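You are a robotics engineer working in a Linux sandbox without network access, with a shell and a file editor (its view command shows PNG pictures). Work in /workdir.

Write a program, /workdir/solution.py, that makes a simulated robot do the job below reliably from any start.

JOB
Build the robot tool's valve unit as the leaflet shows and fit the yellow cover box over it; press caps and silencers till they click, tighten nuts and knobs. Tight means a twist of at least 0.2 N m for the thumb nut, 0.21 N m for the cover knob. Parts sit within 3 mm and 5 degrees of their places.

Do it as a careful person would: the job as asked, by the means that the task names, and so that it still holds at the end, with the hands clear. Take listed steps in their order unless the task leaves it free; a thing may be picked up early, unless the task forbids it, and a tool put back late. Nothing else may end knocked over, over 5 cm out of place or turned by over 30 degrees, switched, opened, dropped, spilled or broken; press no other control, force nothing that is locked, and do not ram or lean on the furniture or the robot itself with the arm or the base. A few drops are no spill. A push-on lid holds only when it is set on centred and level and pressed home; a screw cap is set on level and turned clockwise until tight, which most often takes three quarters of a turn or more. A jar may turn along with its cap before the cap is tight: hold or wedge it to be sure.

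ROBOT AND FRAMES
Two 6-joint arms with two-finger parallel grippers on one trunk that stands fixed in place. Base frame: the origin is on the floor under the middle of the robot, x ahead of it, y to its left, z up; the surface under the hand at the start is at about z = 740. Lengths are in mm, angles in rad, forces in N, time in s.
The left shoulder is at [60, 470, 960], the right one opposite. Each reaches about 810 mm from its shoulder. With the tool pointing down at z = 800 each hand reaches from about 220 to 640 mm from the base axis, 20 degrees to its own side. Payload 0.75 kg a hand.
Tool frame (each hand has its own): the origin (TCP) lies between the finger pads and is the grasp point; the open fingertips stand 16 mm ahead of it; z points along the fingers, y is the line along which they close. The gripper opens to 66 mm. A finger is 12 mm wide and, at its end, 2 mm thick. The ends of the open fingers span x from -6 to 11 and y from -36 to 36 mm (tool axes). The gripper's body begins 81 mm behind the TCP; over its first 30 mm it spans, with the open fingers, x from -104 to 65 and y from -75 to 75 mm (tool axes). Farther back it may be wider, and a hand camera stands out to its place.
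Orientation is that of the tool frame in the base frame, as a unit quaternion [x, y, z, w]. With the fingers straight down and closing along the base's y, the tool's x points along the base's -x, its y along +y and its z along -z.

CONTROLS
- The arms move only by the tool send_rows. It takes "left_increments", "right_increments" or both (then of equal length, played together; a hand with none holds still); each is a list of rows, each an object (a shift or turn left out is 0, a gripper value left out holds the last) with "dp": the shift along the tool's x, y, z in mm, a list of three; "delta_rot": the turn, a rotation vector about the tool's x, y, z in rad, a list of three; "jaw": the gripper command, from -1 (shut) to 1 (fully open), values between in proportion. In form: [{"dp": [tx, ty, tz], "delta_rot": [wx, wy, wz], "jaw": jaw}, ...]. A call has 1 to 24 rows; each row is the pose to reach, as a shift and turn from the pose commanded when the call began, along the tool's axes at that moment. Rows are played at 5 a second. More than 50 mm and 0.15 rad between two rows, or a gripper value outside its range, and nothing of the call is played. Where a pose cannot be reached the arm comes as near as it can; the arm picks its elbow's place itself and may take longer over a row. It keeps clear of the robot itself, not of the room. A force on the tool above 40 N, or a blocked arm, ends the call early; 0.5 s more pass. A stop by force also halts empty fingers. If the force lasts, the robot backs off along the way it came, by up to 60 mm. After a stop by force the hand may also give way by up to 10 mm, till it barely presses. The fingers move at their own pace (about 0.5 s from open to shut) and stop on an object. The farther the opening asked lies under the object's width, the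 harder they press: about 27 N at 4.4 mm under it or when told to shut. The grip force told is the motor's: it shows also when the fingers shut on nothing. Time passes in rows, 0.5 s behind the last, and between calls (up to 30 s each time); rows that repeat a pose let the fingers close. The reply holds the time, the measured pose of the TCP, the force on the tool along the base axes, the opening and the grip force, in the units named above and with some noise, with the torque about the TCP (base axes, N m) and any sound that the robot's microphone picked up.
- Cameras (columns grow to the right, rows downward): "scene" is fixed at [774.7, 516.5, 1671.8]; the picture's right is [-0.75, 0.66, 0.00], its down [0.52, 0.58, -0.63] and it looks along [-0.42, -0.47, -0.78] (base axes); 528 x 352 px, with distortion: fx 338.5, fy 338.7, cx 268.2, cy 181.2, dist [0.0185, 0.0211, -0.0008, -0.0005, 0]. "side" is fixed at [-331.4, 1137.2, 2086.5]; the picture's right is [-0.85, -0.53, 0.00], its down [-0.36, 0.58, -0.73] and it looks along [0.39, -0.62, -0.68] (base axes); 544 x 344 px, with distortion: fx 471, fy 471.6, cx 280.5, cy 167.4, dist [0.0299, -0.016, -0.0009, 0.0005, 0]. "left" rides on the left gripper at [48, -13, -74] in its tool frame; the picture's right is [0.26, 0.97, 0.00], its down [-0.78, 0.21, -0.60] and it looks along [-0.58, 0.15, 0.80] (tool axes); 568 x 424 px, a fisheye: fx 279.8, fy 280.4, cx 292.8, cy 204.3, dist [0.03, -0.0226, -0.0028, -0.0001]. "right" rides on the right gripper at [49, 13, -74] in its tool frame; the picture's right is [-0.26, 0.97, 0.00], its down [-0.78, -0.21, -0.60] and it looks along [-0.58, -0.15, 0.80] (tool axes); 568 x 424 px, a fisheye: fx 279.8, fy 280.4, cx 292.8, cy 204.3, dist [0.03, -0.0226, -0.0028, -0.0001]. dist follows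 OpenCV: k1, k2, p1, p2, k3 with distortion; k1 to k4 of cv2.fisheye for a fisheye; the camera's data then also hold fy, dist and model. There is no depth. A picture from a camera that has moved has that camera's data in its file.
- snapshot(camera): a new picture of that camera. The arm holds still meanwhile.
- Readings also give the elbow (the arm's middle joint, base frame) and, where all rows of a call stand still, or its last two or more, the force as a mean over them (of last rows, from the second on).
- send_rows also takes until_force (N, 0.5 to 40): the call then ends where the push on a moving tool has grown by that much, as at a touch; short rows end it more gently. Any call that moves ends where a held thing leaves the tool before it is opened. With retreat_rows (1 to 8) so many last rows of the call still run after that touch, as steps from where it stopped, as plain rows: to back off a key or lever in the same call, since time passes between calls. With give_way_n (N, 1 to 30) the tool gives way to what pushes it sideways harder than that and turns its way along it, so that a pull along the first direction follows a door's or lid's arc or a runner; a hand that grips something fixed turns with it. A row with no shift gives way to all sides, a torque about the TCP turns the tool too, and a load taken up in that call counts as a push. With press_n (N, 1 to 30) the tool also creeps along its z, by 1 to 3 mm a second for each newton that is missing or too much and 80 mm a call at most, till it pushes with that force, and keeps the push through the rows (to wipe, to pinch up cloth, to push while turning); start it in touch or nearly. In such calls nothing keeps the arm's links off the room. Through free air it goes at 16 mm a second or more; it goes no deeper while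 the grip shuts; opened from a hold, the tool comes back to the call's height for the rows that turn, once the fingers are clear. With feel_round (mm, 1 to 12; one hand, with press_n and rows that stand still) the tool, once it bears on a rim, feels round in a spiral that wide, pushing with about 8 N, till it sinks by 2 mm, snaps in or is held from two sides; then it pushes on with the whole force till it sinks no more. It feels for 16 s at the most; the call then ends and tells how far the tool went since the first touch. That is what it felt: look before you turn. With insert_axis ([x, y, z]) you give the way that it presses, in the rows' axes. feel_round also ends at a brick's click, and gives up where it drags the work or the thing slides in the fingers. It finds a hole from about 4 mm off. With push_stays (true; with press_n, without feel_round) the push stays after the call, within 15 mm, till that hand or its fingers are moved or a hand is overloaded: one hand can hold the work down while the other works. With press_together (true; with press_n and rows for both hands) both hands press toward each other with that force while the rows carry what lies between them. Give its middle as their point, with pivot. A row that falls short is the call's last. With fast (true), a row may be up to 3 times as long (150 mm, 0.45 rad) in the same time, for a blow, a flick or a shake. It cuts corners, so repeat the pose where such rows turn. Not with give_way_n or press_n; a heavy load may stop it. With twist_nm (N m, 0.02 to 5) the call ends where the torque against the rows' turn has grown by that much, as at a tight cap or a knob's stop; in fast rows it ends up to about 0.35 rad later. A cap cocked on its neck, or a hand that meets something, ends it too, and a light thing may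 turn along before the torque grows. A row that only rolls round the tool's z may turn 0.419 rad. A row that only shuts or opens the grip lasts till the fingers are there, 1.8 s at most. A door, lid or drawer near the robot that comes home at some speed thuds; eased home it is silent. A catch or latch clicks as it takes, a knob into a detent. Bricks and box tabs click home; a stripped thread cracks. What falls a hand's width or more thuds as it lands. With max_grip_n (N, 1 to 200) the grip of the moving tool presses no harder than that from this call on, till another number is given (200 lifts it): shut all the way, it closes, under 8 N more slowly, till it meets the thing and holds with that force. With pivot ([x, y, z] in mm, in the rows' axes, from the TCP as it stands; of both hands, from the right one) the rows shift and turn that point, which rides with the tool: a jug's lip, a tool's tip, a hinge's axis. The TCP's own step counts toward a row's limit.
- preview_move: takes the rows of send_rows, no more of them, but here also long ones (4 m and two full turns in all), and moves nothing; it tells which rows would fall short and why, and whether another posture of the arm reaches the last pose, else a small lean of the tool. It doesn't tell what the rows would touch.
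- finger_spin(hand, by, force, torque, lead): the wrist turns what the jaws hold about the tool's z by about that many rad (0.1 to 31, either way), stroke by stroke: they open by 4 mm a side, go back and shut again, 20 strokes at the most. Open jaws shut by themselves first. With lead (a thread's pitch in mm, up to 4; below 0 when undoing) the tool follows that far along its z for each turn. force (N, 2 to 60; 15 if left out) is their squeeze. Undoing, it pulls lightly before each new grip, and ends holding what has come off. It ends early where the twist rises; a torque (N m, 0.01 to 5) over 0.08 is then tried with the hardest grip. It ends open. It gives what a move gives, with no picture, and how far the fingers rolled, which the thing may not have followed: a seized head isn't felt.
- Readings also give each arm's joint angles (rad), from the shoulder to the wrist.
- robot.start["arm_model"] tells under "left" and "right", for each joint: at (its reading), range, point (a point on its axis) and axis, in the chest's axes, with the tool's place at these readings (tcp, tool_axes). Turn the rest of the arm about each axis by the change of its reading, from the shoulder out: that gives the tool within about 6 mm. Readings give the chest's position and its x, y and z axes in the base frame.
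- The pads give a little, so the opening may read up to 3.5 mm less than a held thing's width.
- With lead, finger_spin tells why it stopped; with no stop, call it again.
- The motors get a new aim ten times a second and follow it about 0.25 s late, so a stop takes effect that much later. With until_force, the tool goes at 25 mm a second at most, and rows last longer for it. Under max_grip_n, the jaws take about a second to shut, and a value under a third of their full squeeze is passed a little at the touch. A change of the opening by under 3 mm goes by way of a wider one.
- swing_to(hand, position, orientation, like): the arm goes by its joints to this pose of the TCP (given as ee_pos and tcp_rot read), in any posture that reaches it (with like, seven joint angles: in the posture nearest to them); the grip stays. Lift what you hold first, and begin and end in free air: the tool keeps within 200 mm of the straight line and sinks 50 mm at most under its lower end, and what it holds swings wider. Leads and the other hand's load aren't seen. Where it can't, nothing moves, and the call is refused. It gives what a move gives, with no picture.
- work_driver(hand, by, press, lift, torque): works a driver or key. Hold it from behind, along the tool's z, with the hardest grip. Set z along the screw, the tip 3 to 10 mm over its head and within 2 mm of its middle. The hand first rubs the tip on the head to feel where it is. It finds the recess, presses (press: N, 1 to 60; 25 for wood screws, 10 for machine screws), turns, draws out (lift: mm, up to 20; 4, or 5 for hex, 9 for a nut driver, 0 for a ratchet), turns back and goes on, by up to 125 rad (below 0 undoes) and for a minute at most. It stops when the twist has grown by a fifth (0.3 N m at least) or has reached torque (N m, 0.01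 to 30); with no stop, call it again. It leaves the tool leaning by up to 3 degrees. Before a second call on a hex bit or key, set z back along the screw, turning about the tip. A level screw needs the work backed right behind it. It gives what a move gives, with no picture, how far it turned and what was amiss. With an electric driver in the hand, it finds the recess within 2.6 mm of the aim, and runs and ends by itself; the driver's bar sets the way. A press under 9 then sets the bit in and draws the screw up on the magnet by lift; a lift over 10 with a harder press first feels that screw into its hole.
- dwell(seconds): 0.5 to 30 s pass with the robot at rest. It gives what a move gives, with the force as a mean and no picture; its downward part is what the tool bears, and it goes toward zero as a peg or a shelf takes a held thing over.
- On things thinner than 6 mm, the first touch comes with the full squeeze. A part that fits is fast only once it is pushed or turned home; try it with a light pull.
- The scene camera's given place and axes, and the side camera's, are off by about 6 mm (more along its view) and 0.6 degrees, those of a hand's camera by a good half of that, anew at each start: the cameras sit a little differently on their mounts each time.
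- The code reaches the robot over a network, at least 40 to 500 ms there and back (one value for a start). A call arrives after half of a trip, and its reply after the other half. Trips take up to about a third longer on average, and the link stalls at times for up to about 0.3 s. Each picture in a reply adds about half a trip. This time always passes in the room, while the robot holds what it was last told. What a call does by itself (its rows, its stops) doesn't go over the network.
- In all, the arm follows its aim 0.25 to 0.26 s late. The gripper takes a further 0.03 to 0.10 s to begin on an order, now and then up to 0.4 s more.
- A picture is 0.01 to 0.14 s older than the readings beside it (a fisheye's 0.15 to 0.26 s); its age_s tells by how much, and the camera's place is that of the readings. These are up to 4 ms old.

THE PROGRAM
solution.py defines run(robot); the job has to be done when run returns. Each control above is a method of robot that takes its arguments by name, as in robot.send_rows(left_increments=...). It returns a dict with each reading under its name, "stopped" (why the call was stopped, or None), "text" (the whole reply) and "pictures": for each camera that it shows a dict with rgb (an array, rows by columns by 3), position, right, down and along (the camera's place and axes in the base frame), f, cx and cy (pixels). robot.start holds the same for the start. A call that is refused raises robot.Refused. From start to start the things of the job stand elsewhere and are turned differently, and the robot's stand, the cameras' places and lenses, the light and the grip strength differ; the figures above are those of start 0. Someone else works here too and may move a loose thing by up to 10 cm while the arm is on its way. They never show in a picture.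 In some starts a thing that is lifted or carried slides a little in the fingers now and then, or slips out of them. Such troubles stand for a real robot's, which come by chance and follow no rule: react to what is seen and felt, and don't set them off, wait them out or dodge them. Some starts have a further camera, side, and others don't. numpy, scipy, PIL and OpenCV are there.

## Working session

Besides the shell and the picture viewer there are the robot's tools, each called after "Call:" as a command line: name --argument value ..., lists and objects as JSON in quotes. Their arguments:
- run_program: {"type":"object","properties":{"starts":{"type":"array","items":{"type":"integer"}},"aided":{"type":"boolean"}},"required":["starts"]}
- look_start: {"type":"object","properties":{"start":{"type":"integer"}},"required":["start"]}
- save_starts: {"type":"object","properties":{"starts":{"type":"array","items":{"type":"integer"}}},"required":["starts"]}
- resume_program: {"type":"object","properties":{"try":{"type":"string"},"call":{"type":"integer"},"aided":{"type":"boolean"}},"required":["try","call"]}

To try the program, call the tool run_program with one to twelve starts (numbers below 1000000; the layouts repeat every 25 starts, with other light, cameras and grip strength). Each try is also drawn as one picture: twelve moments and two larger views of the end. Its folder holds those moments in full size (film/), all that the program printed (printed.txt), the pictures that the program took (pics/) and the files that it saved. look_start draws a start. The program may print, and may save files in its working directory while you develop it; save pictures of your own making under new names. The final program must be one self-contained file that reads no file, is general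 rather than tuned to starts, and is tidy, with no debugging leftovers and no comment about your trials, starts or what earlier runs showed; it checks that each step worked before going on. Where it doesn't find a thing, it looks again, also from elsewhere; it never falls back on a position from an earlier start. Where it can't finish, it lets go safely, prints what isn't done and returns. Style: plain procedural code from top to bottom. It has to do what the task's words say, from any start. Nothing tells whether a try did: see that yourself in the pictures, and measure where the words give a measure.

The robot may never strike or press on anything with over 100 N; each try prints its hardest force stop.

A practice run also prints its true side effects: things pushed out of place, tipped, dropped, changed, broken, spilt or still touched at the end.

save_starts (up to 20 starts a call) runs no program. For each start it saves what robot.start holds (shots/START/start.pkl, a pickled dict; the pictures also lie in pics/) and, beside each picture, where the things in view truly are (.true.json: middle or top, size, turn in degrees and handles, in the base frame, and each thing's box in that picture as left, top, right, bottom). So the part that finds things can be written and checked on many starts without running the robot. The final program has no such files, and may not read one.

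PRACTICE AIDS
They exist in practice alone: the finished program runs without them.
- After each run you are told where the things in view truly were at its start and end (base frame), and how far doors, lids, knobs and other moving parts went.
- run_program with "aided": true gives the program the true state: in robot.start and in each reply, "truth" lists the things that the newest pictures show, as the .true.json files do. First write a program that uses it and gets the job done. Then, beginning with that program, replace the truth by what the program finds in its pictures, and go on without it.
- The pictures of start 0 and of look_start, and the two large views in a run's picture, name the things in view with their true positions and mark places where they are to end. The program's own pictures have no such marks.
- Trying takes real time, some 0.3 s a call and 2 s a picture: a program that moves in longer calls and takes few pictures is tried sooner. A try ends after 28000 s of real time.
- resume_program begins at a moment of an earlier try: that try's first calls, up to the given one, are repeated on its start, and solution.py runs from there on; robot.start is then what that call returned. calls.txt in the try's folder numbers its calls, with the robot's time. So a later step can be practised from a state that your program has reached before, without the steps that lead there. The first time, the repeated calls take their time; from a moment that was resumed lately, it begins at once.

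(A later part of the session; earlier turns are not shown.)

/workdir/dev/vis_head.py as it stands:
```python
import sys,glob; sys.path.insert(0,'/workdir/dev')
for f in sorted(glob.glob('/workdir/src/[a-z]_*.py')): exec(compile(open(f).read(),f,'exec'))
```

```bash
cd /workdir; cat src/g_survey.py src/h_find.py; cat dev/t53.py; cat solution.py
```

```text
# ------------------------------------------------------------------ finding the fixture

FIXTURE_CENTRE = pose((0, 0, 45))


def guess_fixture(picture):
    """The fixture's rough place from the blue patch in a fixed camera's picture, or None."""
    view = dict(pose=camera_pose(picture), model=picture["model"], dist=picture["dist"],
                focal=np.array([picture["f"], picture["fy"]]), centre=np.array([picture["cx"], picture["cy"]]))
    grid = np.moveaxis(np.mgrid[200:700:4, -450:450:4, 760:761], 0, -1)[:, :, 0].astype(float)
    colours = cv2.remap(picture["rgb"], project(view, grid).astype(np.float32), None, cv2.INTER_LINEAR).astype(float)
    blue = (colours[..., 2] > 1.25 * colours[..., 0]) & (colours[..., 2] > 1.1 * colours[..., 1]) & (colours[..., 2] > 40)
    cover = cv2.blur(blue.astype(np.float32), (51, 67), borderType=cv2.BORDER_CONSTANT)
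    return grid[cover > 0.97 * cover.max()].mean(0) if cover.max() > 0.15 else None


def fit_roughly(view, model, frame, around, centre, prior, reach):
    """Like fit, for a model that may lie many pixels off."""
    shift, _ = best_shift(view, model, frame, around, reach)
    pixel = project(view, carry(frame, centre))
    aimed = turned(frame, np.cross(rays(view, pixel), rays(view, pixel + shift)), view["pose"][:3, 3])
    return fit(view, model, aimed, around, prior, (12, 7, 3.5, 2), frame)


def sight_fingers(job, view):
    """Learns how the camera sits on the hand from the fingers' outlines."""
    arm = job[view["hand"]]
    model, tool = own_fingers(job, view)
    centre = pose(carry(inverse(tool), view["pose"][:3, 3]))
    prior = leeway(tool @ centre, 4.0, 0.5 * DEG)
    best = dict(share=0.0)
    for start in itertools.product((0, -3, 3), (0,), (0, -3, 3)):
        found = fit_roughly(view, model, tool @ pose(start), [], (0, 0, -15), prior, 24)
        best = max(best, found, key=lambda each: each["share"])
        if best["share"] > 0.75:
            break
    say("fingers", best["share"], best["count"], gaps(inverse(tool @ centre) @ best["pose"] @ centre))  # DEV
    if best["share"] > 0.6:
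        arm["finger_sights"].append(sighting(best, view, centre, (0.5, 0.15 * DEG)))


def sight_fixture(job, view):
    """Adds the fixture, as this picture shows it, to the calibration; returns whether it was found."""
    arm = job[view["hand"]]
    found = fit_roughly(view, FIXTURE, job["fixture"], [own_fingers(job, view)], (0, 0, 30),
                        leeway(job["fixture"] @ FIXTURE_CENTRE, 25, 4 * DEG), 21 if arm["sights"] else 54)
    say("fixture", found["share"], found["count"], gaps(inverse(job["fixture"] @ FIXTURE_CENTRE) @ found["pose"] @ FIXTURE_CENTRE) / [1, 1, 1, DEG, DEG, DEG])  # DEV
    if found["share"] < 0.55 or found["count"] < 200:
        return False
    arm["sights"].append(sighting(found, view, FIXTURE_CENTRE, (0.25, 0.05 * DEG)))
    calibrate(job)
    return True


def aimed_at(arm, target, distance, yaw, tilt, slant=0.3):
    """The tool pose that shows a point at a distance, slant rad from the tool's z, in the clear above the fingers."""
    turn = tool_pose((0, 0, 0), yaw, tilt)
    eye = arm["mount"][:3, 3]
    way = Z * np.cos(slant) - unit(eye * (1, 1, 0)) * np.sin(slant)
    return shifted(turn, target - carry(turn, eye + distance * way))


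def bearing(arm, point):
    """The direction from the shoulder to a point."""
    out = point - SHOULDER[arm["hand"]]
    return np.arctan2(out[1], out[0])


def calibration_tour(job, arm):
    """Looks at the fixture from several sides, since only that shows the offsets of the joints."""
    views = []
    for yaw, tilt, distance in ((0, -8, 370), (20, 0, 320), (90, -5, 290), (100, 20, 300), (20, 30, 320), (-60, 15, 290)):
        middle = carry(job["fixture"], (0, 0, 40))
        goal = aimed_at(arm, middle, distance, bearing(arm, middle) + SIDE[arm["hand"]] * yaw * DEG, tilt * DEG, 0.27)
        if travel(job, arm, within_reach(arm, goal)):
            views.append(look(job, arm))
            if len(arm["finger_sights"]) < 2:
                sight_fingers(job, views[-1])
            sight_fixture(job, views[-1])
    return views


SURVEY = dict(left=((110, 190), (110, 460), (-40, 520), (-40, 280), (-190, 150), (-190, 420)),
              right=((110, -110), (90, -350), (-190, -350), (-190, -100)))


def survey_tour(job, arm, height=1010, yaw=0.0):
    """Pictures of this arm's half of the table."""
    views = []
    for offset in SURVEY[arm["hand"]]:
        x, y = np.maximum(job["fixture"][:2, 3] + offset, (235, -np.inf))
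        if travel(job, arm, within_reach(arm, tool_pose((x, y, height), yaw))):
            views.append(look(job, arm))
            if in_picture(views[-1], project(views[-1], job["fixture"][:3, 3]), 20):
                sight_fixture(job, views[-1])
    return views


def placed_anew(job, views):
    """The views with their cameras where the latest calibration puts them."""
    for view in views:
        arm = job[view["hand"]]
        view.update(pose=tool_of(arm, view["joints"]) @ mount_of(arm), span=table_span(job))
    return views

# ------------------------------------------------------------------ finding things by their colours

GRAIN, FLOOR_STEP = 3, 4.0


def limbs(arm, joints):
    upper = about(2, joints[0]) @ about(1, joints[1])
    shoulder = SHOULDER[arm["hand"]]
    return [(UPPER_LIMB, pose(shoulder, upper)), (LOWER_LIMB, pose(shoulder + upper @ UPPER_ARM, upper @ about(1, joints[2])))]


def expect(job, view, scene):
    """Notes in a view, at a coarse grain, the depth and paint of the robot and of the things already known."""
    arm, other = job[view["hand"]], job[other_hand(view["hand"])]
    pixels = np.moveaxis(np.mgrid[0:view["rgb"].shape[1]:GRAIN, 0:view["rgb"].shape[0]:GRAIN], 0, -1)
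    view["ways"] = np.float32(rays(view, pixels))
    robot = ([own_fingers(job, view), (WHOLE_HAND, tool_of(other, view["other_joints"]))]
             + limbs(arm, view["joints"]) + limbs(other, view["other_joints"]))
    depth, paint, _ = trace(view, robot, view["ways"].reshape(-1, 3))
    hidden = np.isfinite(depth).reshape(pixels.shape[:2]) | ~in_picture(view, pixels)
    view["depth"] = np.where(cv2.dilate(np.uint8(hidden), np.ones((3, 3), np.uint8)), np.float32(0), np.float32(np.inf))
    view["paint"] = np.uint8(paint).reshape(hidden.shape)
    expect_also(view, scene)


def in_front(view, model, frame):
    """The coarse pixels in which a thing would hide what is expected, with its depth and paint there."""
    corners = unit(carry(frame, np.concatenate([piece["corners"] for piece in model])) - view["pose"][:3, 3])
    middle = unit(corners.mean(0))
    near = np.nonzero(view["ways"] @ np.float32(middle) > (corners @ middle).min() - 0.001)
    depth, paint, _ = trace(view, [(model, frame)], view["ways"][near])
    nearer = depth < view["depth"][near]
    return (near[0][nearer], near[1][nearer]), depth[nearer], paint[nearer]


def expect_also(view, scene):
    for model, frame in scene:
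        pixels, depth, paint = in_front(view, model, frame)
        view["depth"][pixels], view["paint"][pixels] = depth, OTHER if model is LEAFLET else paint


def support(views, model, frame):
    """How much the pictures speak for a thing at a pose, and how many pixels of it they show."""
    total = area = 0.0
    for view in views:
        pixels, _, paint = in_front(view, model, frame)
        cells = view["cell"][GRAIN * pixels[1], GRAIN * pixels[0]]
        total += GRAIN ** 2 * (ODDS[cells, paint] - ODDS[cells, view["paint"][pixels]]).sum()
        area += GRAIN ** 2 * len(paint)
    return dict(total=total, area=area)


def sample(view, points):
    """For points in the room: their colour cells, the odds of what was expected there, and how many pixels a square mm takes."""
    pixels, out = project(view, points), points - view["pose"][:3, 3]
    coarse = tuple(np.clip(pixels[..., k] / GRAIN + 0.5, 0, view["depth"].shape[k] - 1).astype(int) for k in (0, 1))
    square, cells = np.einsum("...i,...i", out, out), cells_at(view, pixels)
    return cells, ODDS[cells, view["paint"][coarse]], (square < (view["depth"][coarse] + 3) ** 2) * view["focal"][0] ** 2 / square


def evidence(views, surface, frames):
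    """A quick estimate of the support for each of several poses that lie close together."""
    normals = surface["normals"] @ frames[0, :3, :3].T
    paints = np.where((surface["paints"] == METAL) & (normals[:, 2] < 0.6), MIRROR, surface["paints"])
    total = np.zeros(len(frames))
    for view in views:
        facing = (normals * unit(view["pose"][:3, 3] - carry(frames[0], surface["points"]))).sum(1)
        front = facing > 0.05
        cells, expected, scale = sample(view, surface["points"][front] @ frames[:, :3, :3].transpose(0, 2, 1) + frames[:, None, :3, 3])
        total += (scale * (ODDS[cells, paints[front]] - expected)) @ (surface["areas"] * facing)[front]
    return total


def climb(views, surface, frame, steps, turning=True):
    """Shifts and turns a pose on the table, by ever finer steps, to where the evidence is best."""
    reach = np.linalg.norm(surface["points"] - surface["points"].mean(0), axis=1).max()
    moves = np.array([move for move in itertools.product((0, -1, 1), (0, -1, 1), (0, -1, 1)[:3 if turning else 1])
                      if not move[2] or not any(move[:2])])
    for step in steps:
        for _ in range(16):
            middle = carry(frame, surface["points"].mean(0))
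            frames = np.array([shifted(turned(frame, Z * turn / reach, middle), (x, y, 0)) for x, y, turn in moves * step])
            best = np.argmax(evidence(views, surface, frames))
            frame = frames[best]
            if best == 0:
                break
    return frame


def likely_poses(views, kind, rest, count):
    """The poses on the table at which all pictures show a kind's paints instead of what was expected."""
    low, high = views[0]["span"]
    grid = np.moveaxis(np.mgrid[low[0]:high[0]:FLOOR_STEP, low[1]:high[1]:FLOOR_STEP], 0, -1)
    shown = kind["skin"]["areas"] * np.maximum(kind["skin"]["normals"] @ rest[2, :3] + 0.15, 0)
    middle = np.average(carry(rest, kind["skin"]["points"]), 0, shown)
    points = np.concatenate([grid, np.full(grid.shape[:2] + (1,), TABLE_Z + middle[2])], -1)
    odds = ODDS[:, np.bincount(kind["skin"]["paints"], shown, OTHER + 1) > 0.25 * shown.sum()].max(1)
    total, area = np.zeros((2,) + grid.shape[:2], np.float32)
    for view in views:
        near = np.linalg.norm(grid - view["pose"][:2, 3], axis=-1) < 420
        cells, expected, scale = sample(view, points[near])
        total[near] += scale * (odds[cells] - expected)
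        area[near] += scale
    half = np.sqrt(3 * np.average((carry(rest, kind["skin"]["points"]) - middle) ** 2, 0, shown))[:2]
    steps = 1 if kind["round"] and rest[2, 2] > 0.9 else int(max(12, 2.5 * half.max() / half.min()))
    reach = int(length(half) / FLOOR_STEP) + 1
    around = np.moveaxis(np.mgrid[-reach:reach + 1, -reach:reach + 1], 0, -1) * FLOOR_STEP
    prints = [np.clip((half - abs(around @ turn[:2, :2])) / FLOOR_STEP + 0.5, 0, 1).prod(-1)
              for turn in about(2, np.arange(steps) * np.pi / steps)]
    merits = np.array([cv2.filter2D(total / (area + 0.3), -1, each / each.sum(), borderType=cv2.BORDER_CONSTANT) for each in prints])
    merit, frames = merits.max(0), []
    while len(frames) < count and merit.max() > 0.25:
        cell = np.unravel_index(np.argmax(merit), merit.shape)
        yaw = np.argmax(merits[:, cell[0], cell[1]]) * np.pi / steps
        frames.append(pose(points[cell], Z * yaw) @ pose(-middle) @ rest)
        merit[(abs((grid - grid[cell]) @ about(2, yaw)[:2, :2]) < half + 10).all(-1)] = 0
    return frames


def showing(views, kind, frame):
    """The few views that show most of a part."""
    areas = np.array([sample(view, carry(frame, kind["skin"]["points"][::5]))[2].mean() for view in views])
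    return [views[k] for k in np.argsort(-areas)[:6] if areas[k] > 0.15 * areas.max()]


def upward(surface, frame):
    return {key: values[surface["normals"] @ frame[2, :3] > 0.4] for key, values in surface.items()}


def settled(views, kind, frame):
    """The best pose near a likely one, tried at all turns and both ways round."""
    views, turning = showing(views, kind, frame), len(kind["turns"]) < 24 or frame[2, 2] < 0.9
    if frame[2, 2] < 0.9:
        top = upward(kind["skin"], frame)
        middle = carry(frame, top["points"].mean(0))
        frames = np.array([shifted(turned(frame, Z * yaw * DEG, middle), (x, y, 0))
                           for yaw in range(0, 360, 15) for x in (0, -6, 6) for y in (0, -6, 6)])
        frame = frames[np.argmax(evidence(views, top, frames))]
    tries = [climb(views, kind["skin"], frame, (3, 1.5, 0.7), turning)]
    if len(kind["turns"]) == 1 and frame[2, 2] > 0.9:
        flipped = turned(tries[0], Z * np.pi, carry(tries[0], kind["middle"]))
        tries += [flipped, climb(views, kind["skin"], flipped, (3, 1.5, 0.7))]
        tries.append(turned(tries[2], Z * np.pi, carry(tries[2], kind["middle"])))
    tries = [dict(support(views, kind["model"], frame), pose=frame) for frame in tries]
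    return dict(max(tries, key=lambda each: each["total"]), kind=kind, views=views,
                tries=tries,  # DEV
                )


def standing_leeway(kind, frame, shift, rise, turn):
    return leeway(pose(carry(frame, kind["middle"])), (shift, shift, rise), (0.4 * DEG, 0.4 * DEG, turn))


def polished(job, views, kind, frame):
    """A pose made finer by the edges that several views show."""
    prior = standing_leeway(kind, frame, 5, 0.1, 8 * DEG if len(kind["turns"]) < 24 or frame[2, 2] < 0.9 else 0.001)
    weights, pull = np.diag(prior["spread"] ** -2.0), np.zeros(6)
    for view in views:
        found = fit(view, kind["model"], frame, [own_fingers(job, view)] + scene_of(job), prior, (5, 3, 2))
        if found["share"] > 0.55:
            weight = np.linalg.inv(found["doubt"] + np.diag([0.7] * 3 + [0.3 * DEG] * 3) ** 2)
            weights, pull = weights + weight, pull + weight @ gaps(inverse(prior["frame"]) @ found["pose"] @ inverse(frame) @ prior["frame"])
    change = np.linalg.solve(weights, pull)
    return shifted(turned(frame, Z * change[5], prior["frame"][:3, 3]), change[:3] * (1, 1, 0))


def find_parts(job, views, kinds):
    """Adds the missing parts of these kinds to the job, the best seen first; each explains away its own pixels."""
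    def missing(kind):
        return len(kind["seats"]) - sum(part["kind"] is kind for part in job["parts"])

    finds = [settled(views, kind, frame) for kind in kinds if missing(kind) for rest in kind["rests"]
             for frame in likely_poses(views, kind, rest, sum(map(missing, kinds)) + 2)]
    while True:
        finds = [find for find in finds if missing(find["kind"]) and find["total"] > 0.5 * find["area"] + 30]
        if not finds:
            break
        best = max(finds, key=lambda each: each["total"])
        job["parts"].append(dict(kind=best["kind"], pose=polished(job, best["views"][:4], best["kind"], best["pose"]), placed=False))
        job["parts"][-1].update(total=best["total"], area=best["area"], tries=best["tries"], rivals=[(f["kind"]["name"], round(f["total"])) for f in finds if f is not best and length(f["pose"][:3, 3] - best["pose"][:3, 3]) < 20])  # DEV
        found = [(best["kind"]["model"], job["parts"][-1]["pose"])]
        if best["kind"] is BAR and not any(model is BAR_REST for model, _ in job["others"]):
            job["others"].append((BAR_REST, found[0][1]))
            found.append(job["others"][-1])
        for view in views:
            expect_also(view, found)
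        finds = [find for find in finds if length(carry(find["pose"], find["kind"]["middle"])
                                                  - carry(best["pose"], best["kind"]["middle"])) > 16]
        for find in finds:
            if length(find["pose"][:3, 3] - best["pose"][:3, 3]) < 250:
                find.update(support(find["views"], find["kind"]["model"], find["pose"]))


def find_fittings(job, views):
    """Finds the edge of the robot's own base, the white rack beside the fixture and the leaflet behind it."""
    fits = [fit(view, ROBOT_BASE[:1], np.eye(4), [own_fingers(job, view)], leeway(np.eye(4), (8, 0.01, 0.01), 1e-4), (14, 7, 3, 2))
            for view in views if view["pose"][0, 3] < 290]
    job["others"] = [(ROBOT_BASE, pose(X * np.median([each["pose"][0, 3] for each in fits if each["share"] > 0.6 and each["count"] > 30] or [0])))]
    say("base", job["others"][0][1][0, 3])  # DEV
    for view in views:
        expect(job, view, scene_of(job))
    for model, offset, spacing in ((RACK, (93.5, 300, 0), 7), (LEAFLET, (265, -20, 0), 16)):
        found = climb(views, upward(skin(model, spacing), np.eye(4)), job["fixture"] @ pose(offset), (24, 12, 6, 3, 1.5))
        say("fitting", gaps(inverse(job["fixture"]) @ found)[[0, 1, 5]] / [1, 1, DEG])  # DEV
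        job["others"].append((model, found))
        for view in views:
            expect_also(view, job["others"][-1:])


FAMILIES = ((COVER,), (BAR,), (BLOCK, VALVE), (NUT, SILENCER, CAP), (COIL, KNOB))
exec(open('/workdir/dev/vis_head.py').read())
ONLY=os.environ.get('ONLY')
for s in map(int,sys.argv[1:]):
    job=unstrip(pickle.load(open(f'tmp/found_{s}.pkl','rb')))
    [job[h].setdefault('parked',False) for h in HANDS]; print('layout',s,job['fixture'][:2,3].round()); out=[]; t0=time.time()
    for k in STEPS:
        if k is COVER and (not ONLY or 'knob' in ONLY):
            for m in knob_moves(job): out.append('ASIDE %s>%s(%.1f)'%(m['part']['pose'][:2,3].round(),m['seat'][:2,3].round(),m['cost'])); m['part']['pose']=m['seat']
        for seat in k['seats']:
            c=[p for p in job['parts'] if p['kind'] is k and not p['placed']]
            if not c: out.append('MISSING'); continue
            txt=''; p=c[0]
            for n in range(4):
                if ONLY and not any(o in k['name'] for o in ONLY.split(',')): break
                m=best_move(job,k,seat)
                if m is None:
                    m=plan_move(job,p,seat,False); txt+=' NONE %s %s %s take %s give %s'%(k['name'],carry(p['pose'],k['middle']).round(),p['pose'][:3,2].round(1),m['least'][0].round(1),m['least'][1].round(1)); break
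                p=m['part']; g=m['grip']['tool']
                if not txt: txt=k['name'][-4:]+('L' if p['pose'][2,2]<.9 else '')+':'
                txt+=' %s%.0f>%.0f%s(%.1f)'%(m['arm']['hand'][0],angle_between((m['source']@g)[:3,2],-Z)/DEG,angle_between((m['seat']@g)[:3,2],-Z)/DEG,('s%.0f'%(m['stroke']/DEG) if m['stroke'] else '') if m['final'] else '@%d,%d'%tuple(m['seat'][:2,3]),m['cost'])
                p['pose']=m['seat']
                if m['final']: break
            p.update(pose=job['fixture']@seat,placed=True)
            if txt and (m['cost']>4.5 or n or k['fixing']=='screw' or k is COVER): out.append(txt)
    print('  ',' | '.join(out),'%.0fs'%(time.time()-t0),flush=True)
exec(open('/workdir/dev/vis_head.py').read())
def raw(job,arm,aim,n=3):
    st=inverse(tool_at(arm['hand'],arm['command']))@tool_at(arm['hand'],aim)
    rows=[dict(dp=(st[:3,3]*k).tolist(),delta_rot=(turn_of(st)*k).tolist()) for k in (.5,1,1,1,1)]
    r=note(job,job['robot'].send_rows(**{arm['hand']+'_increments':rows})); arm['command']=aim
    return r
def run(robot):
    job=resume(robot,'012_start0',46); arm=job['right']; out=[]
    for place,tilt in (((560,-230),0),((560,-230),30),((260,-300),0),((300,-290),30)):
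        b=bearing(arm,np.r_[place,0]); T=tool_pose((*place,741),b,tilt*DEG)@pose((-3,0,-16))
        travel(job,arm,shifted(T,Z*60),0); come_down(job,arm,T,10,1); lower(job,arm,shifted(T,-Z*4),3,learn=False)
        c0=arm['command'].copy(); q=arm['joints']
        lev=np.array([(tool_at('right',q)-tool_at('right',q+d))[2,3]/1e-4 for d in np.eye(6)*1e-4])
        for F,kw in ((0,1),(5,1),(10,1),(15,1),(20,1),(20,.7),(20,1.4),(20,1),(10,1),(0,1),(-5,1)):
            aim=c0+F*lev/np.array([4e5,4e5,4e5,4e4*kw,4e4*kw,4e4*kw])
            r=raw(job,arm,aim); out.append((place,tilt,F,aim,arm['joints'],r['right_contact_force'],r['right_wrist_torque']))
            say(place,tilt,F,kw,'d',((aim-arm['joints'])*1000).round(1),'moved',((arm['joints']-q)*1000).round(1),(tool_of(arm)-T)[:3,3].round(1),r['right_contact_force'],r['right_wrist_torque'],r['stopped'])
            if r['stopped']: lose_track(arm); break
        go(job,arm,shifted(T,Z*50))
    pickle.dump(out,open('out.pkl','wb'))
```

```bash
cd /workdir; ls runs; ls runs/012_start0; sed -n '/CHECKPOINT 176/,/CHECKPOINT 233/p' runs/012_start0/trace.txt | cut -c1-420
```

```text
003_start4
004_start0
005_start0
006_start13
006_start17
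006_start3
006_start7
007_start1
007_start2
007_start5
007_start6
008_start0
008_start10
008_start12
008_start15
008_start18
008_start23
008_start4
008_start9
009_start0
009_start20
009_start5
010_start26
010_start27
010_start28
010_start29
011_start1
011_start11
011_start13
011_start14
011_start2
011_start3
011_start6
011_start7
011_start8
012_start0
013_start0
c
calls.txt
film
film.png
pics
printed.txt
solution.py
trace.txt
v
CHECKPOINT 176 cpu 54 real 667
== plan clamp bar left cost 2.5 final w 18 tilt 8>8 [284. 192. 752.] [367. -50. 816.] 34.0 28.0
  #177 t=353 l 23 travel [288.9 229.6 835.1] off [ 0.  -1.   3.5] 1.0 deg F [ 2. -2.  6.] w 64.0 g 0.0   
  #178 picture 43 left
   fit clamp bar 0.96 107 [-0.79  0.57  0.5  -0.03 -0.   -0.16] [0.13 0.24 0.59 0.36 0.4  0.12]
   support 2.52 7632.0
  #179 t=356 l  5 go [283.2 203.5 793.2] off [-1.6 -0.7  0.2] 0.5 deg F [-5.  6.  4.] w 34.1 g 0.0   
  #180 t=356 l  1 go [284.9 203.5 792.2] off [ 0.1 -0.7  1.2] 0.2 deg F [-4.  6.  4.] w 34.1 g 0.0   
  #181 t=358 l  4 lower [284.8 205.7 769.9] off [-0.   1.4 -0.1] 0.6 deg F [ 1. -0.  4.] w 34.1 g 0.1   
  #182 t=359 l  4 pick [284.9 205.2 769.6] off [ 0.1  0.9 -0.4] 0.1 deg F [ 3. -4. -0.] w 17.5 g 27.6   
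  #183 t=360 l  3 go [284.9 203.4 796.9] off [ 0.1 -0.9 -3.1] 0.4 deg F [  0.   2. -11.] w 17.5 g 26.8   
  #184 t=366 l 24 travel [354.5  30.8 921.8] off [-12.9  92.9  48.3] 78.0 deg F [-11.  16.  -4.] w 17.5 g 27.1   
  #185 t=370 l 17 travel [370.  -64.  869.1] off [ 2.7 -1.8 -4.5] 0.3 deg F [-5.  8. -0.] w 17.5 g 27.2   
  #186 t=372 l  3 aim_at_seat [365.8 -58.2 853.4] off [-1.6  4.  -7.1] 0.9 deg F [ 18. -31.  -3.] w 17.5 g 27.1   
  #187 picture 44 left
   fit clamp bar 0.94 106 [-0.09  0.64 -0.34  0.07 -0.1  -0.07] [0.89 0.11 0.48 1.09 0.4  0.17]
   fixture 0.75 249 [ 0.22 -0.2   0.04  0.01  0.19  0.08] [0.49 0.39 0.18 0.12 0.13 0.09]
  #188 t=373 l  1 go [366.7 -61.5 857.9] off [-1.1  0.9  2.6] 0.2 deg F [-14.  23.  -4.] w 17.5 g 26.5   
  #189 t=374 l  1 go [367.3 -61.6 853.4] off [-0.5  0.8  0.1] 0.2 deg F [ 4. -5.  2.] w 17.5 g 26.7   
  #190 t=375 l  1 go [368.9 -63.7 854.2] off [ 1.  -1.3  1.9] 0.4 deg F [-14.  24.  -3.] w 17.5 g 27.0   
  #191 t=376 l  1 go [368.1 -61.9 850.9] off [ 0.2  0.5 -0.4] 0.2 deg F [ 16. -27.  -2.] w 17.5 g 26.8   
  #192 t=377 l  6 lower [366.9 -63.5 833.9] off [-1.  -1.1  4. ] 0.6 deg F [ 2. -3.  6.] w 17.6 g 26.9   
   left [-0.95 -1.09  0.99]
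  #193 t=379 l  3 let_go [366.5 -62.7 831.5] off [-0.4  0.8 -2.4] 0.4 deg F [ 16. -26.  -0.] w 27.2 g 0.0   
  #194 t=380 l  4 let_go [366.9 -63.6 871. ] off [ 0.3 -0.9  4.5] 0.5 deg F [-1.  3. -7.] w 27.2 g 0.0   
  #195 picture 45 left
   fixture 0.80 387 [0.88 0.16 0.2  0.12 0.06 0.36] [0.33 0.39 0.19 0.1  0.09 0.07]
   fit clamp bar 0.89 98 [-0.55  0.26  1.01 -0.4   0.43  0.01] [0.22 1.49 0.91 0.88 2.66 0.15]
CHECKPOINT 195 cpu 56 real 722
== plan thumb nut left cost 0.6 final w 26 tilt 0>0 [265.  43. 740.] [367.  26. 824.] 42.0 36.0
  #196 t=390 l 20 travel [265.   48.4 798.1] off [-1.1  5.3  3.1] 0.5 deg F [ 2. -2.  5.] w 65.5 g 0.0   
  #197 picture 46 left
   fit thumb nut 0.80 29 [-0.2   0.52 -0.23  0.   -0.    0.  ] [0.52 0.32 1.02 0.4  0.4  0.06]
   support 2.88 2799.0
  #198 t=391 l  2 go [266.2  42.6 783.7] off [ 0.4 -1.1  1. ] 0.3 deg F [-5. 11.  3.] w 41.6 g 0.1   
  #199 t=393 l  4 lower [266.1  44.3 758.5] off [ 0.3  0.7 -1.3] 0.2 deg F [-0. -0.  4.] w 41.6 g 0.0   
  #200 t=394 l  4 pick [265.1  44.4 758.3] off [-0.7  0.8 -1.5] 0.1 deg F [  7. -14.  -6.] w 24.8 g 27.0   
  #201 t=395 l  3 go [265.4  43.8 787. ] off [-0.4  0.1 -2.7] 0.1 deg F [-0.  1. -8.] w 24.8 g 27.0   
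  #202 t=399 l 15 travel [367.7  26.1 874.1] off [ 0.2  0.1 -0.8] 0.5 deg F [-12.  17.  -2.] w 24.8 g 27.5   
  #203 t=401 l  3 aim_at_seat [366.2  25.8 861.7] off [-1.3 -0.3 -0.2] 0.2 deg F [ 3. -2.  4.] w 24.8 g 26.5   
  #204 picture 47 left
   fit thumb nut 0.53 20 [ 0.24  0.56  0.1   0.09  0.11 -0.08] [0.47 0.27 0.71 1.15 2.51 1.2 ]
   fit thumb nut 0.62 23 [ 0.62  0.66 -0.5  -0.15  2.89 -0.13] [0.67 0.31 1.05 1.75 3.82 1.99]
   fixture 0.81 373 [-0.19  0.14  0.01 -0.02  0.    0.08] [0.51 0.35 0.27 0.11 0.13 0.08]
  #205 t=402 l  1 go [365.6  25.4 854.7] off [-1.2 -0.4 -1.9] 0.3 deg F [ 11. -18.  -3.] w 24.8 g 27.1   
  #206 t=403 l  1 go [365.8  25.5 854.4] off [-1.  -0.3 -0.2] 0.2 deg F [  9. -14.  -2.] w 24.8 g 27.4   
  #207 t=404 l  1 go [366.2  27.2 851.3] off [-0.6  1.4 -2.3] 0.4 deg F [ 6. -9.  1.] w 24.8 g 27.0   
  #208 t=405 l  1 go [366.9  26.2 853.4] off [0.1 0.4 0.8] 0.2 deg F [-9. 14. -1.] w 24.8 g 26.6   
  #209 t=406 l  2 lower [367.6  25.8 849.8] off [0.8 0.  2.2] 0.5 deg F [ 3. -3.  3.] w 24.8 g 27.3   
   left [0.78 0.   7.61]
  #210 t=434 l  0 put [367.   25.5 850.6] off [-0.8  0.1  6.6] 170.3 deg F [ 7. -9.  2.] w 23.9 g 15.4 spin the arm has no room for the strokes fingers rolled: 2.67 | strokes: 5 | stopped: the arm has no room for the strokes
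  #211 t=435 l  3 let_go [363.5  23.7 850.5] off [-3.6 -1.8 -0.1] 0.6 deg F [-4.  6. -1.] w 35.7 g 0.0   
  #212 t=439 l 18 let_go [248.8 189.8 886.6] off [-2.2  0.7  1. ] 0.6 deg F [  7. -10.  -2.] w 35.7 g 0.0   
  #213 picture 48 left
   fixture 0.00 0 [0. 0. 0. 0. 0. 0.] [2.5 2.5 2.5 0.3 0.3 0.3]
   fit thumb nut 0.00 0 [ 0. -0.  0.  0.  0.  0.] [3. 3. 3. 3. 3. 3.]
CHECKPOINT 213 cpu 62 real 806
== plan thumb nut right cost 0.7 final w 26 tilt 0>0 [ 428. -303.  740.] [ 367. -126.  824.] 42.0 36.0
  #214 t=447 l 24 travel [330.6 399.8 970.2] off [  40.6 -100.2  -39.8] 81.6 deg F [ 8. -2. -0.] w 35.7 g 0.0   
  #215 t=451 l 14 travel [ 296.7  499.5 1008.6] off [ 6.7 -0.5 -1.4] 0.6 deg F [9. 0. 1.] w 35.7 g 0.1   
  #216 t=455 r 16 travel [ 419.8 -307.5  799. ] off [-8.7 -4.8  4. ] 0.9 deg F [3. 0. 5.] w 64.7 g 0.2   
  #217 picture 49 right
   fit thumb nut 0.49 17 [-0.41 -0.12 -0.05 -0.   -0.   -0.  ] [0.47 0.32 1.13 0.4  0.4  0.06]
   support 2.94 2421.0
  #218 t=456 r  2 go [ 427.3 -304.4  783.5] off [-0.8 -1.6  0.5] 0.4 deg F [-10.  -5.   4.] w 42.5 g 0.0   
  #219 t=457 r  1 go [ 427.9 -303.5  780.7] off [-0.1 -0.7 -0.3] 0.3 deg F [-10.  -4.   5.] w 42.5 g 0.0   
  #220 t=458 r  3 lower [ 427.5 -302.5  759.5] off [-0.5  0.3 -0.4] 0.2 deg F [3. 2. 4.] w 42.5 g 0.0   
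  #221 t=460 r  4 pick [ 428.1 -302.7  760.2] off [0.1 0.  0.3] 0.2 deg F [-5. -3.  4.] w 24.8 g 26.7   
  #222 t=461 r  3 go [ 429.7 -302.6  788.2] off [ 1.6  0.1 -1.8] 0.4 deg F [-1. -0. -9.] w 24.8 g 26.9   
  #223 t=464 r 12 travel [ 363.6 -124.4  871.2] off [-4.5  0.5 -5.5] 0.4 deg F [-10. -10.  -1.] w 24.8 g 27.0   
  #224 t=466 r  3 aim_at_seat [ 369.2 -126.8  863. ] off [ 1.  -1.9 -0.7] 0.2 deg F [1. 2. 4.] w 24.8 g 26.9   
  #225 picture 50 right
   fit thumb nut 0.64 23 [-0.34  0.41 -0.18 -0.05 -0.13 -0.04] [0.47 0.27 0.76 1.16 2.58 1.2 ]
   fixture 0.80 353 [-0.46 -0.86 -0.32  0.09  0.02  0.03] [0.53 0.51 0.31 0.16 0.13 0.09]
  #226 t=467 r  1 go [ 367.9 -126.2  858.1] off [ 0.3 -0.1 -0.1] 0.4 deg F [2. 2. 4.] w 24.8 g 27.9   
  #227 t=468 r  3 lower [ 367.1 -125.6  849.3] off [-0.6  0.5  0.1] 0.4 deg F [3. 3. 3.] w 24.7 g 27.3   
   left [-0.56  0.5   5.46]
  #228 t=561 r  0 put [ 368.8 -120.8  846.9] off [0.8 4.2 2.9] 149.0 deg F [1. 3. 3.] w 65.5 g 0.0 spin  fingers rolled: 3.054 | strokes: 6
  #229 t=631 r  0 put [ 366.7 -124.6  827. ] off [ -1.3   0.3 -17. ] 158.4 deg F [-0. -1.  3.] w 66.0 g 0.0 spin  fingers rolled: 1.292 | strokes: 4
  #230 t=676 r  0 put [ 364.7 -120.7  816.9] off [ -3.4   4.3 -27.1] 157.6 deg F [-0.  1.  3.] w 24.1 g 15.5 spin the grip shut on nothing fingers rolled: 0.0 | strokes: 0 | stopped: the grip shut on nothing
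  #231 t=678 r  3 let_go [ 368.2 -122.9  817.3] off [ 3.6 -2.2  0.3] 1.3 deg F [ 0. -0.  1.] w 36.0 g 0.0   
  #232 t=679 r  4 let_go [ 372.9 -124.7  849.5] off [ 4.6 -1.8 -2.7] 1.5 deg F [-0. -1. -8.] w 36.0 g 0.0   
  #233 picture 51 right
   fixture 0.68 259 [ 0.24  0.49 -0.32  0.01  0.04  0.06] [0.27 0.41 0.2  0.14 0.09 0.08]
   fit thumb nut 0.67 25 [-1.48 -1.42  2.48  0.3   0.54 -0.04] [0.54 0.52 0.98 2.46 2.52 2.99]
CHECKPOINT 233 cpu 66 real 1077
```

```bash
cd /workdir; cat runs/013*/trace.txt | cut -c1-200 | grep -v '^  #' | head -60; grep CHECKPOINT runs/012_start0/trace.txt
```

```text
(560, -230) 0 0 1 d [ -4.3  17.1   7.1   6.9 -15.8  -8.3] moved [0. 0. 0. 0. 0. 0.] [-1.3 -0.1 -1.8] [-17.0, -8.2, 11.5] [0.18, -0.15, -0.07] None
(560, -230) 0 5 1 d [ -4.3  25.2   7.9   6.7 -12.7  -8.5] moved [ 0.1 -1.1  2.5 -0.4 -3.4  0.2] [-1.2 -0.1 -1.9] [-11.4, -5.6, 16.5] [-0.08, -0.27, 0.06] None
(560, -230) 0 10 1 d [-4.5 33.6  8.1  6.5 -9.1 -8.7] moved [ 0.2 -2.5  5.8 -0.9 -7.2  0.4] [-1.2 -0.1 -2. ] [-6.3, -3.8, 19.5] [0.03, -0.07, -0.03] None
(560, -230) 0 15 1 d [-3.6 41.  10.4  3.7 -8.4 -7. ] moved [-0.6 -3.   6.9  1.3 -8.2 -1.3] [-1.2 -0.2 -2. ] [-4.6, -2.3, 22.1] [-0.22, 0.15, -0.03] None
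(560, -230) 0 20 1 d [-3.6 48.  13.9  3.1 -8.8 -5.1] moved [-0.6 -3.   6.8  1.3 -8.1 -3.2] [-1.2 -0.2 -2. ] [-6.1, -2.8, 25.4] [-0.16, 0.17, 0.03] None
(560, -230) 0 20 0.7 d [-3.6 48.  13.9  2.1 -9.2 -5.1] moved [-0.6 -3.   6.8  1.3 -8.1 -3.2] [-1.2 -0.2 -2. ] [-2.6, -2.0, 25.1] [-0.23, 0.31, 0.06] None
(560, -230) 0 20 1.4 d [-3.6 48.  13.9  3.8 -8.4 -5.1] moved [-0.6 -3.   6.8  1.3 -8.1 -3.2] [-1.2 -0.2 -2. ] [-3.0, -1.2, 25.6] [-0.17, 0.31, 0.03] None
(560, -230) 0 20 1 d [-3.6 48.  13.9  3.1 -8.8 -5.1] moved [-0.6 -3.   6.8  1.3 -8.1 -3.2] [-1.2 -0.2 -2. ] [-3.7, -3.0, 27.5] [-0.2, 0.3, 0.03] None
(560, -230) 0 10 1 d [ -3.5  30.8  14.    3.5 -15.8  -4.7] moved [-0.8  0.2 -0.1  2.1 -0.5 -3.6] [-1.2 -0.1 -1.9] [-5.7, -3.9, 19.8] [-0.15, 0.34, 0.01] None
(560, -230) 0 0 1 d [ -3.3  15.5  10.4   4.3 -19.   -6.4] moved [-0.9  1.7 -3.3  2.5  3.2 -1.9] [-1.2 -0.1 -1.8] [-16.8, -8.2, 12.1] [0.17, -0.11, -0.05] None
(560, -230) 0 -5 1 d [ -3.4   7.2  10.    5.  -20.5  -6.6] moved [-0.8  3.  -6.4  2.5  4.9 -1.7] [-0.9  0.1 -1.7] [-21.3, -9.8, 8.7] [-0.04, -0.13, 0.03] None
(560, -230) 30 0 1 d [ -3.2  20.7   0.8  -6.  -24.2   7.5] moved [ -0.9   0.8  -1.5  11.2   0.6 -13. ] [1.  1.7 1.4] [-19.8, -8.9, 15.3] [-0.24, 0.3, 0.08] None
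(560, -230) 30 5 1 d [ -5.3  26.6   3.6  11.4  -5.4 -14. ] moved [ 1.2  1.8 -0.4 -6.5 -5.9  8.5] [1.3 2.1 1.1] [-18.4, -9.0, 17.5] [0.12, -0.06, -0.04] None
(560, -230) 30 10 1 d [ -3.1  33.5   8.5 -11.2   3.8  10. ] moved [ -1.    1.8  -1.5  15.9  -2.8 -15.4] [1.3 2.  1.2] [-12.0, -4.5, 18.2] [0.13, -0.14, -0.09] None
(560, -230) 30 15 1 d [-3.2 40.2 12.7 -9.1 16.1  5.8] moved [ -0.9   2.   -1.9  13.6  -2.8 -11.2] [1.4 2.  1.2] [-8.3, -3.3, 21.3] [-0.07, -0.22, 0.07] None
(560, -230) 30 20 1 d [-4.  46.  23.6  1.7 13.6 -3.6] moved [-0.1  3.  -8.9  2.7 12.1 -1.8] [1.4 1.9 1.3] [-7.0, -2.1, 20.9] [0.06, -0.4, 0.06] None
(560, -230) 30 20 0.7 d [-3.7 46.1 24.8 -2.2 31.4  1.7] moved [ -0.4   2.9 -10.1   6.1  15.4  -7.2] [1.3 1.9 1.4] [0.4, 0.8, 18.8] [0.25, -0.38, -0.05] None
(560, -230) 30 20 1.4 d [-3.3 45.3 22.9 -6.3  3.7  5. ] moved [ -0.9   3.7  -8.2  10.9   7.9 -10.5] [1.6 2.  1.1] [-2.5, 0.0, 27.3] [-0.33, 0.43, 0.09] None
(560, -230) 30 20 1 d [-4.1 45.8 22.4  0.4 17.2 -0. ] moved [-0.1  3.2 -7.7  3.9  8.5 -5.4] [1.4 2.  1.2] [-2.8, -2.2, 24.4] [0.05, 0.05, -0.09] None
(560, -230) 30 10 1 d [-4.7 32.7 11.5  6.1 -0.9 -7.3] moved [ 0.5  2.5 -4.5 -1.4  1.9  1.9] [1.4 2.1 1.2] [-3.1, -2.5, 20.7] [-0.13, 0.54, -0.11] None
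(560, -230) 30 0 1 d [ -5.4  17.9   0.6  14.7 -10.3 -22.8] moved [  1.3   3.7  -1.3  -9.5 -13.3  17.4] [2.5 2.6 1.1] [-10.2, -5.1, 15.3] [-0.26, 0.41, 0.09] None
(560, -230) 30 -5 1 d [-3.8  9.  -2.2  4.7 -9.5 -4.8] moved [ -0.3   5.6  -2.4   0.6 -26.5  -0.6] [4.8 3.1 1.7] [-7.9, -2.7, 5.0] [-0.22, 0.25, 0.1] None
(260, -300) 0 0 1 d [ -2.6  17.5   5.6   9.2 -12.2  -7.2] moved [0. 0. 0. 0. 0. 0.] [ 0.3 -0.1 -1.6] [-4.4, -2.7, 21.6] [-0.27, 0.31, 0.11] None
(260, -300) 0 5 1 d [ -2.6  20.8   7.1   9.1 -12.2  -7.2] moved [0. 0. 0. 0. 0. 0.] [ 0.3 -0.1 -1.6] [-0.7, -1.3, 22.5] [-0.43, 0.48, 0.03] None
(260, -300) 0 10 1 d [-1.1 24.9  6.8  5.8 -8.7 -2.8] moved [-1.4 -0.8  1.8  3.2 -3.5 -4.4] [ 0.4 -0.2 -1.6] [-1.5, -1.2, 29.0] [-0.47, 0.52, 0.02] None
(260, -300) 0 15 1 d [-1.1 28.2  8.3  5.6 -8.8 -2.8] moved [-1.4 -0.8  1.8  3.2 -3.5 -4.4] [ 0.4 -0.2 -1.6] [-4.5, -3.0, 31.8] [-0.13, 0.22, -0.06] None
(260, -300) 0 20 1 d [-1.1 31.5  9.9  5.5 -8.8 -2.8] moved [-1.4 -0.8  1.8  3.2 -3.5 -4.4] [ 0.4 -0.2 -1.6] [1.2, -0.2, 32.0] [-0.41, 0.56, -0.05] None
(260, -300) 0 20 0.7 d [-1.7 32.2  8.5  6.7 -6.3 -2.8] moved [-0.9 -1.5  3.2  1.7 -6.1 -4.4] [ 0.4 -0.2 -1.6] [0.7, 0.0, 31.6] [-0.39, 0.55, -0.08] None
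(260, -300) 0 20 1.4 d [-1.6 32.4  8.   7.1 -5.9 -2.7] moved [-1.  -1.7  3.7  1.7 -6.4 -4.5] [ 0.3 -0.3 -1.6] [-0.2, -0.4, 30.6] [-0.39, 0.52, -0.08] None
(260, -300) 0 20 1 d [ -2.8  32.1   8.7  11.7  -7.  -10.2] moved [ 0.2 -1.4  2.9 -3.  -5.4  2.9] [ 0.4 -0.3 -1.6] [0.6, -2.2, 36.7] [-0.42, 0.6, -0.09] None
(260, -300) 0 10 1 d [ -3.3  25.5   5.7  12.   -6.8 -10.7] moved [ 0.7 -1.4  3.  -3.  -5.4  3.4] [ 0.3 -0.2 -1.6] [-7.2, -7.0, 26.1] [0.06, -0.06, -0.02] None
(260, -300) 0 0 1 d [-1.7 18.3  3.7  6.  -8.6 -3.4] moved [-0.9 -0.9  1.9  3.2 -3.5 -3.9] [ 0.3 -0.1 -1.6] [-2.3, -1.0, 24.0] [-0.48, 0.49, 0.12] None
(260, -300) 0 -5 1 d [-1.7 15.4  2.2  6.2 -8.9 -3.4] moved [-0.9 -1.2  1.9  3.2 -3.2 -3.8] [ 0.3 -0.1 -1.5] [-5.7, -5.5, 15.1] [0.06, -0.14, 0.09] None
no route [ 295.68 -293.24  816.36]
(300, -290) 30 0 1 d [ 0.9  2.5  1.4  2.9  8.1 -2.6] moved [-0.9 -2.4 -1.4 -2.9 -8.1  2.6] [ 2.9 -2.9  1.2] [-1.1, 0.0, -6.5] [0.23, -0.27, -0.05] None
(300, -290) 30 5 1 d [ 1.3  6.2  3.   3.5 -4.9 -2.8] moved [-1.3 -2.5 -1.2 -3.5 -7.9  2.8] [ 2.9 -3.   1.2] [2.4, 2.0, 0.6] [-0.01, 0.03, -0.02] None
(300, -290) 30 10 1 d [ 1.4 14.3  5.7  4.3 -4.  -2.1] moved [ -1.4  -6.8  -2.   -4.1 -21.7   2.1] [ 2.  -3.6  1.2] [1.3, 2.8, -1.5] [0.25, -0.34, -0.11] None
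(300, -290) 30 15 1 d [  3.9  18.5   8.2  14.2 -14.3  -9.7] moved [ -3.9  -7.3  -2.7 -13.9 -24.2   9.7] [ 1.9 -3.6  1.2] [4.4, 4.9, 5.9] [0.07, -0.07, -0.13] None
(300, -290) 30 20 1 d [  0.4  23.8  11.9  -1.7 -18.8  -1.3] moved [ -0.4  -8.9  -4.6   2.  -32.6   1.3] [ 1.8 -3.8  1.1] [1.6, 0.2, 10.8] [0.28, -0.37, 0.13] None
(300, -290) 30 20 0.7 d [ -3.2  27.2  17.5 -19.5 -22.5  12.9] moved [  3.2 -12.4 -10.2  20.  -51.  -12.9] [ 1.9 -3.8  1.1] [3.2, 3.9, 11.3] [0.29, -0.44, -0.13] None
(300, -290) 30 20 1.4 d [ 0.2 26.1 16.  -4.8  8.9  1. ] moved [ -0.2 -11.3  -8.7   5.  -45.7  -0.9] [ 1.9 -3.8  1.1] [2.1, 1.9, 12.8] [-0.01, 0.0, -0.1] None
(300, -290) 30 20 1 d [ 0.1 26.1 15.7 -6.2 -6.2  0.4] moved [ -0.1 -11.3  -8.5   6.5 -45.2  -0.4] [ 1.9 -3.9  1.1] [5.9, 3.8, 15.4] [-0.12, 0.18, 0.05] None
(300, -290) 30 10 1 d [ -3.1  17.4  10.2 -16.6  12.7  10.3] moved [  3.1 -10.   -6.5  16.8 -38.4 -10.3] [ 1.8 -3.7  1.1] [1.8, -0.1, 12.5] [-0.17, 0.31, 0.17] None
(300, -290) 30 0 1 d [ -5.    9.6   5.4 -29.4  18.6  16.2] moved [  5.   -9.5  -5.4  29.3 -18.5 -16.2] [ 4.4 -2.5  2.8] [2.5, -0.9, 3.8] [-0.19, 0.26, 0.12] None
(300, -290) 30 -5 1 d [ -2.7   5.9   3.6 -13.3  16.1  11.8] moved [  2.7  -9.6  -5.4  13.2  -3.2 -11.8] [ 6.3 -0.6  4.4] [2.4, 1.4, -1.7] [-0.14, 0.19, 0.07] None
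CHECKPOINT 46 cpu 32 real 191
CHECKPOINT 63 cpu 37 real 268
CHECKPOINT 81 cpu 40 real 330
CHECKPOINT 100 cpu 45 real 403
CHECKPOINT 117 cpu 47 real 470
CHECKPOINT 156 cpu 52 real 612
CHECKPOINT 176 cpu 54 real 667
CHECKPOINT 195 cpu 56 real 722
CHECKPOINT 213 cpu 62 real 806
CHECKPOINT 233 cpu 66 real 1077
CHECKPOINT 251 cpu 76 real 1162
CHECKPOINT 267 cpu 85 real 1220
CHECKPOINT 287 cpu 90 real 1278
CHECKPOINT 306 cpu 101 real 1343
CHECKPOINT 326 cpu 108 real 1399
CHECKPOINT 344 cpu 112 real 1463
CHECKPOINT 383 cpu 116 real 1640
```

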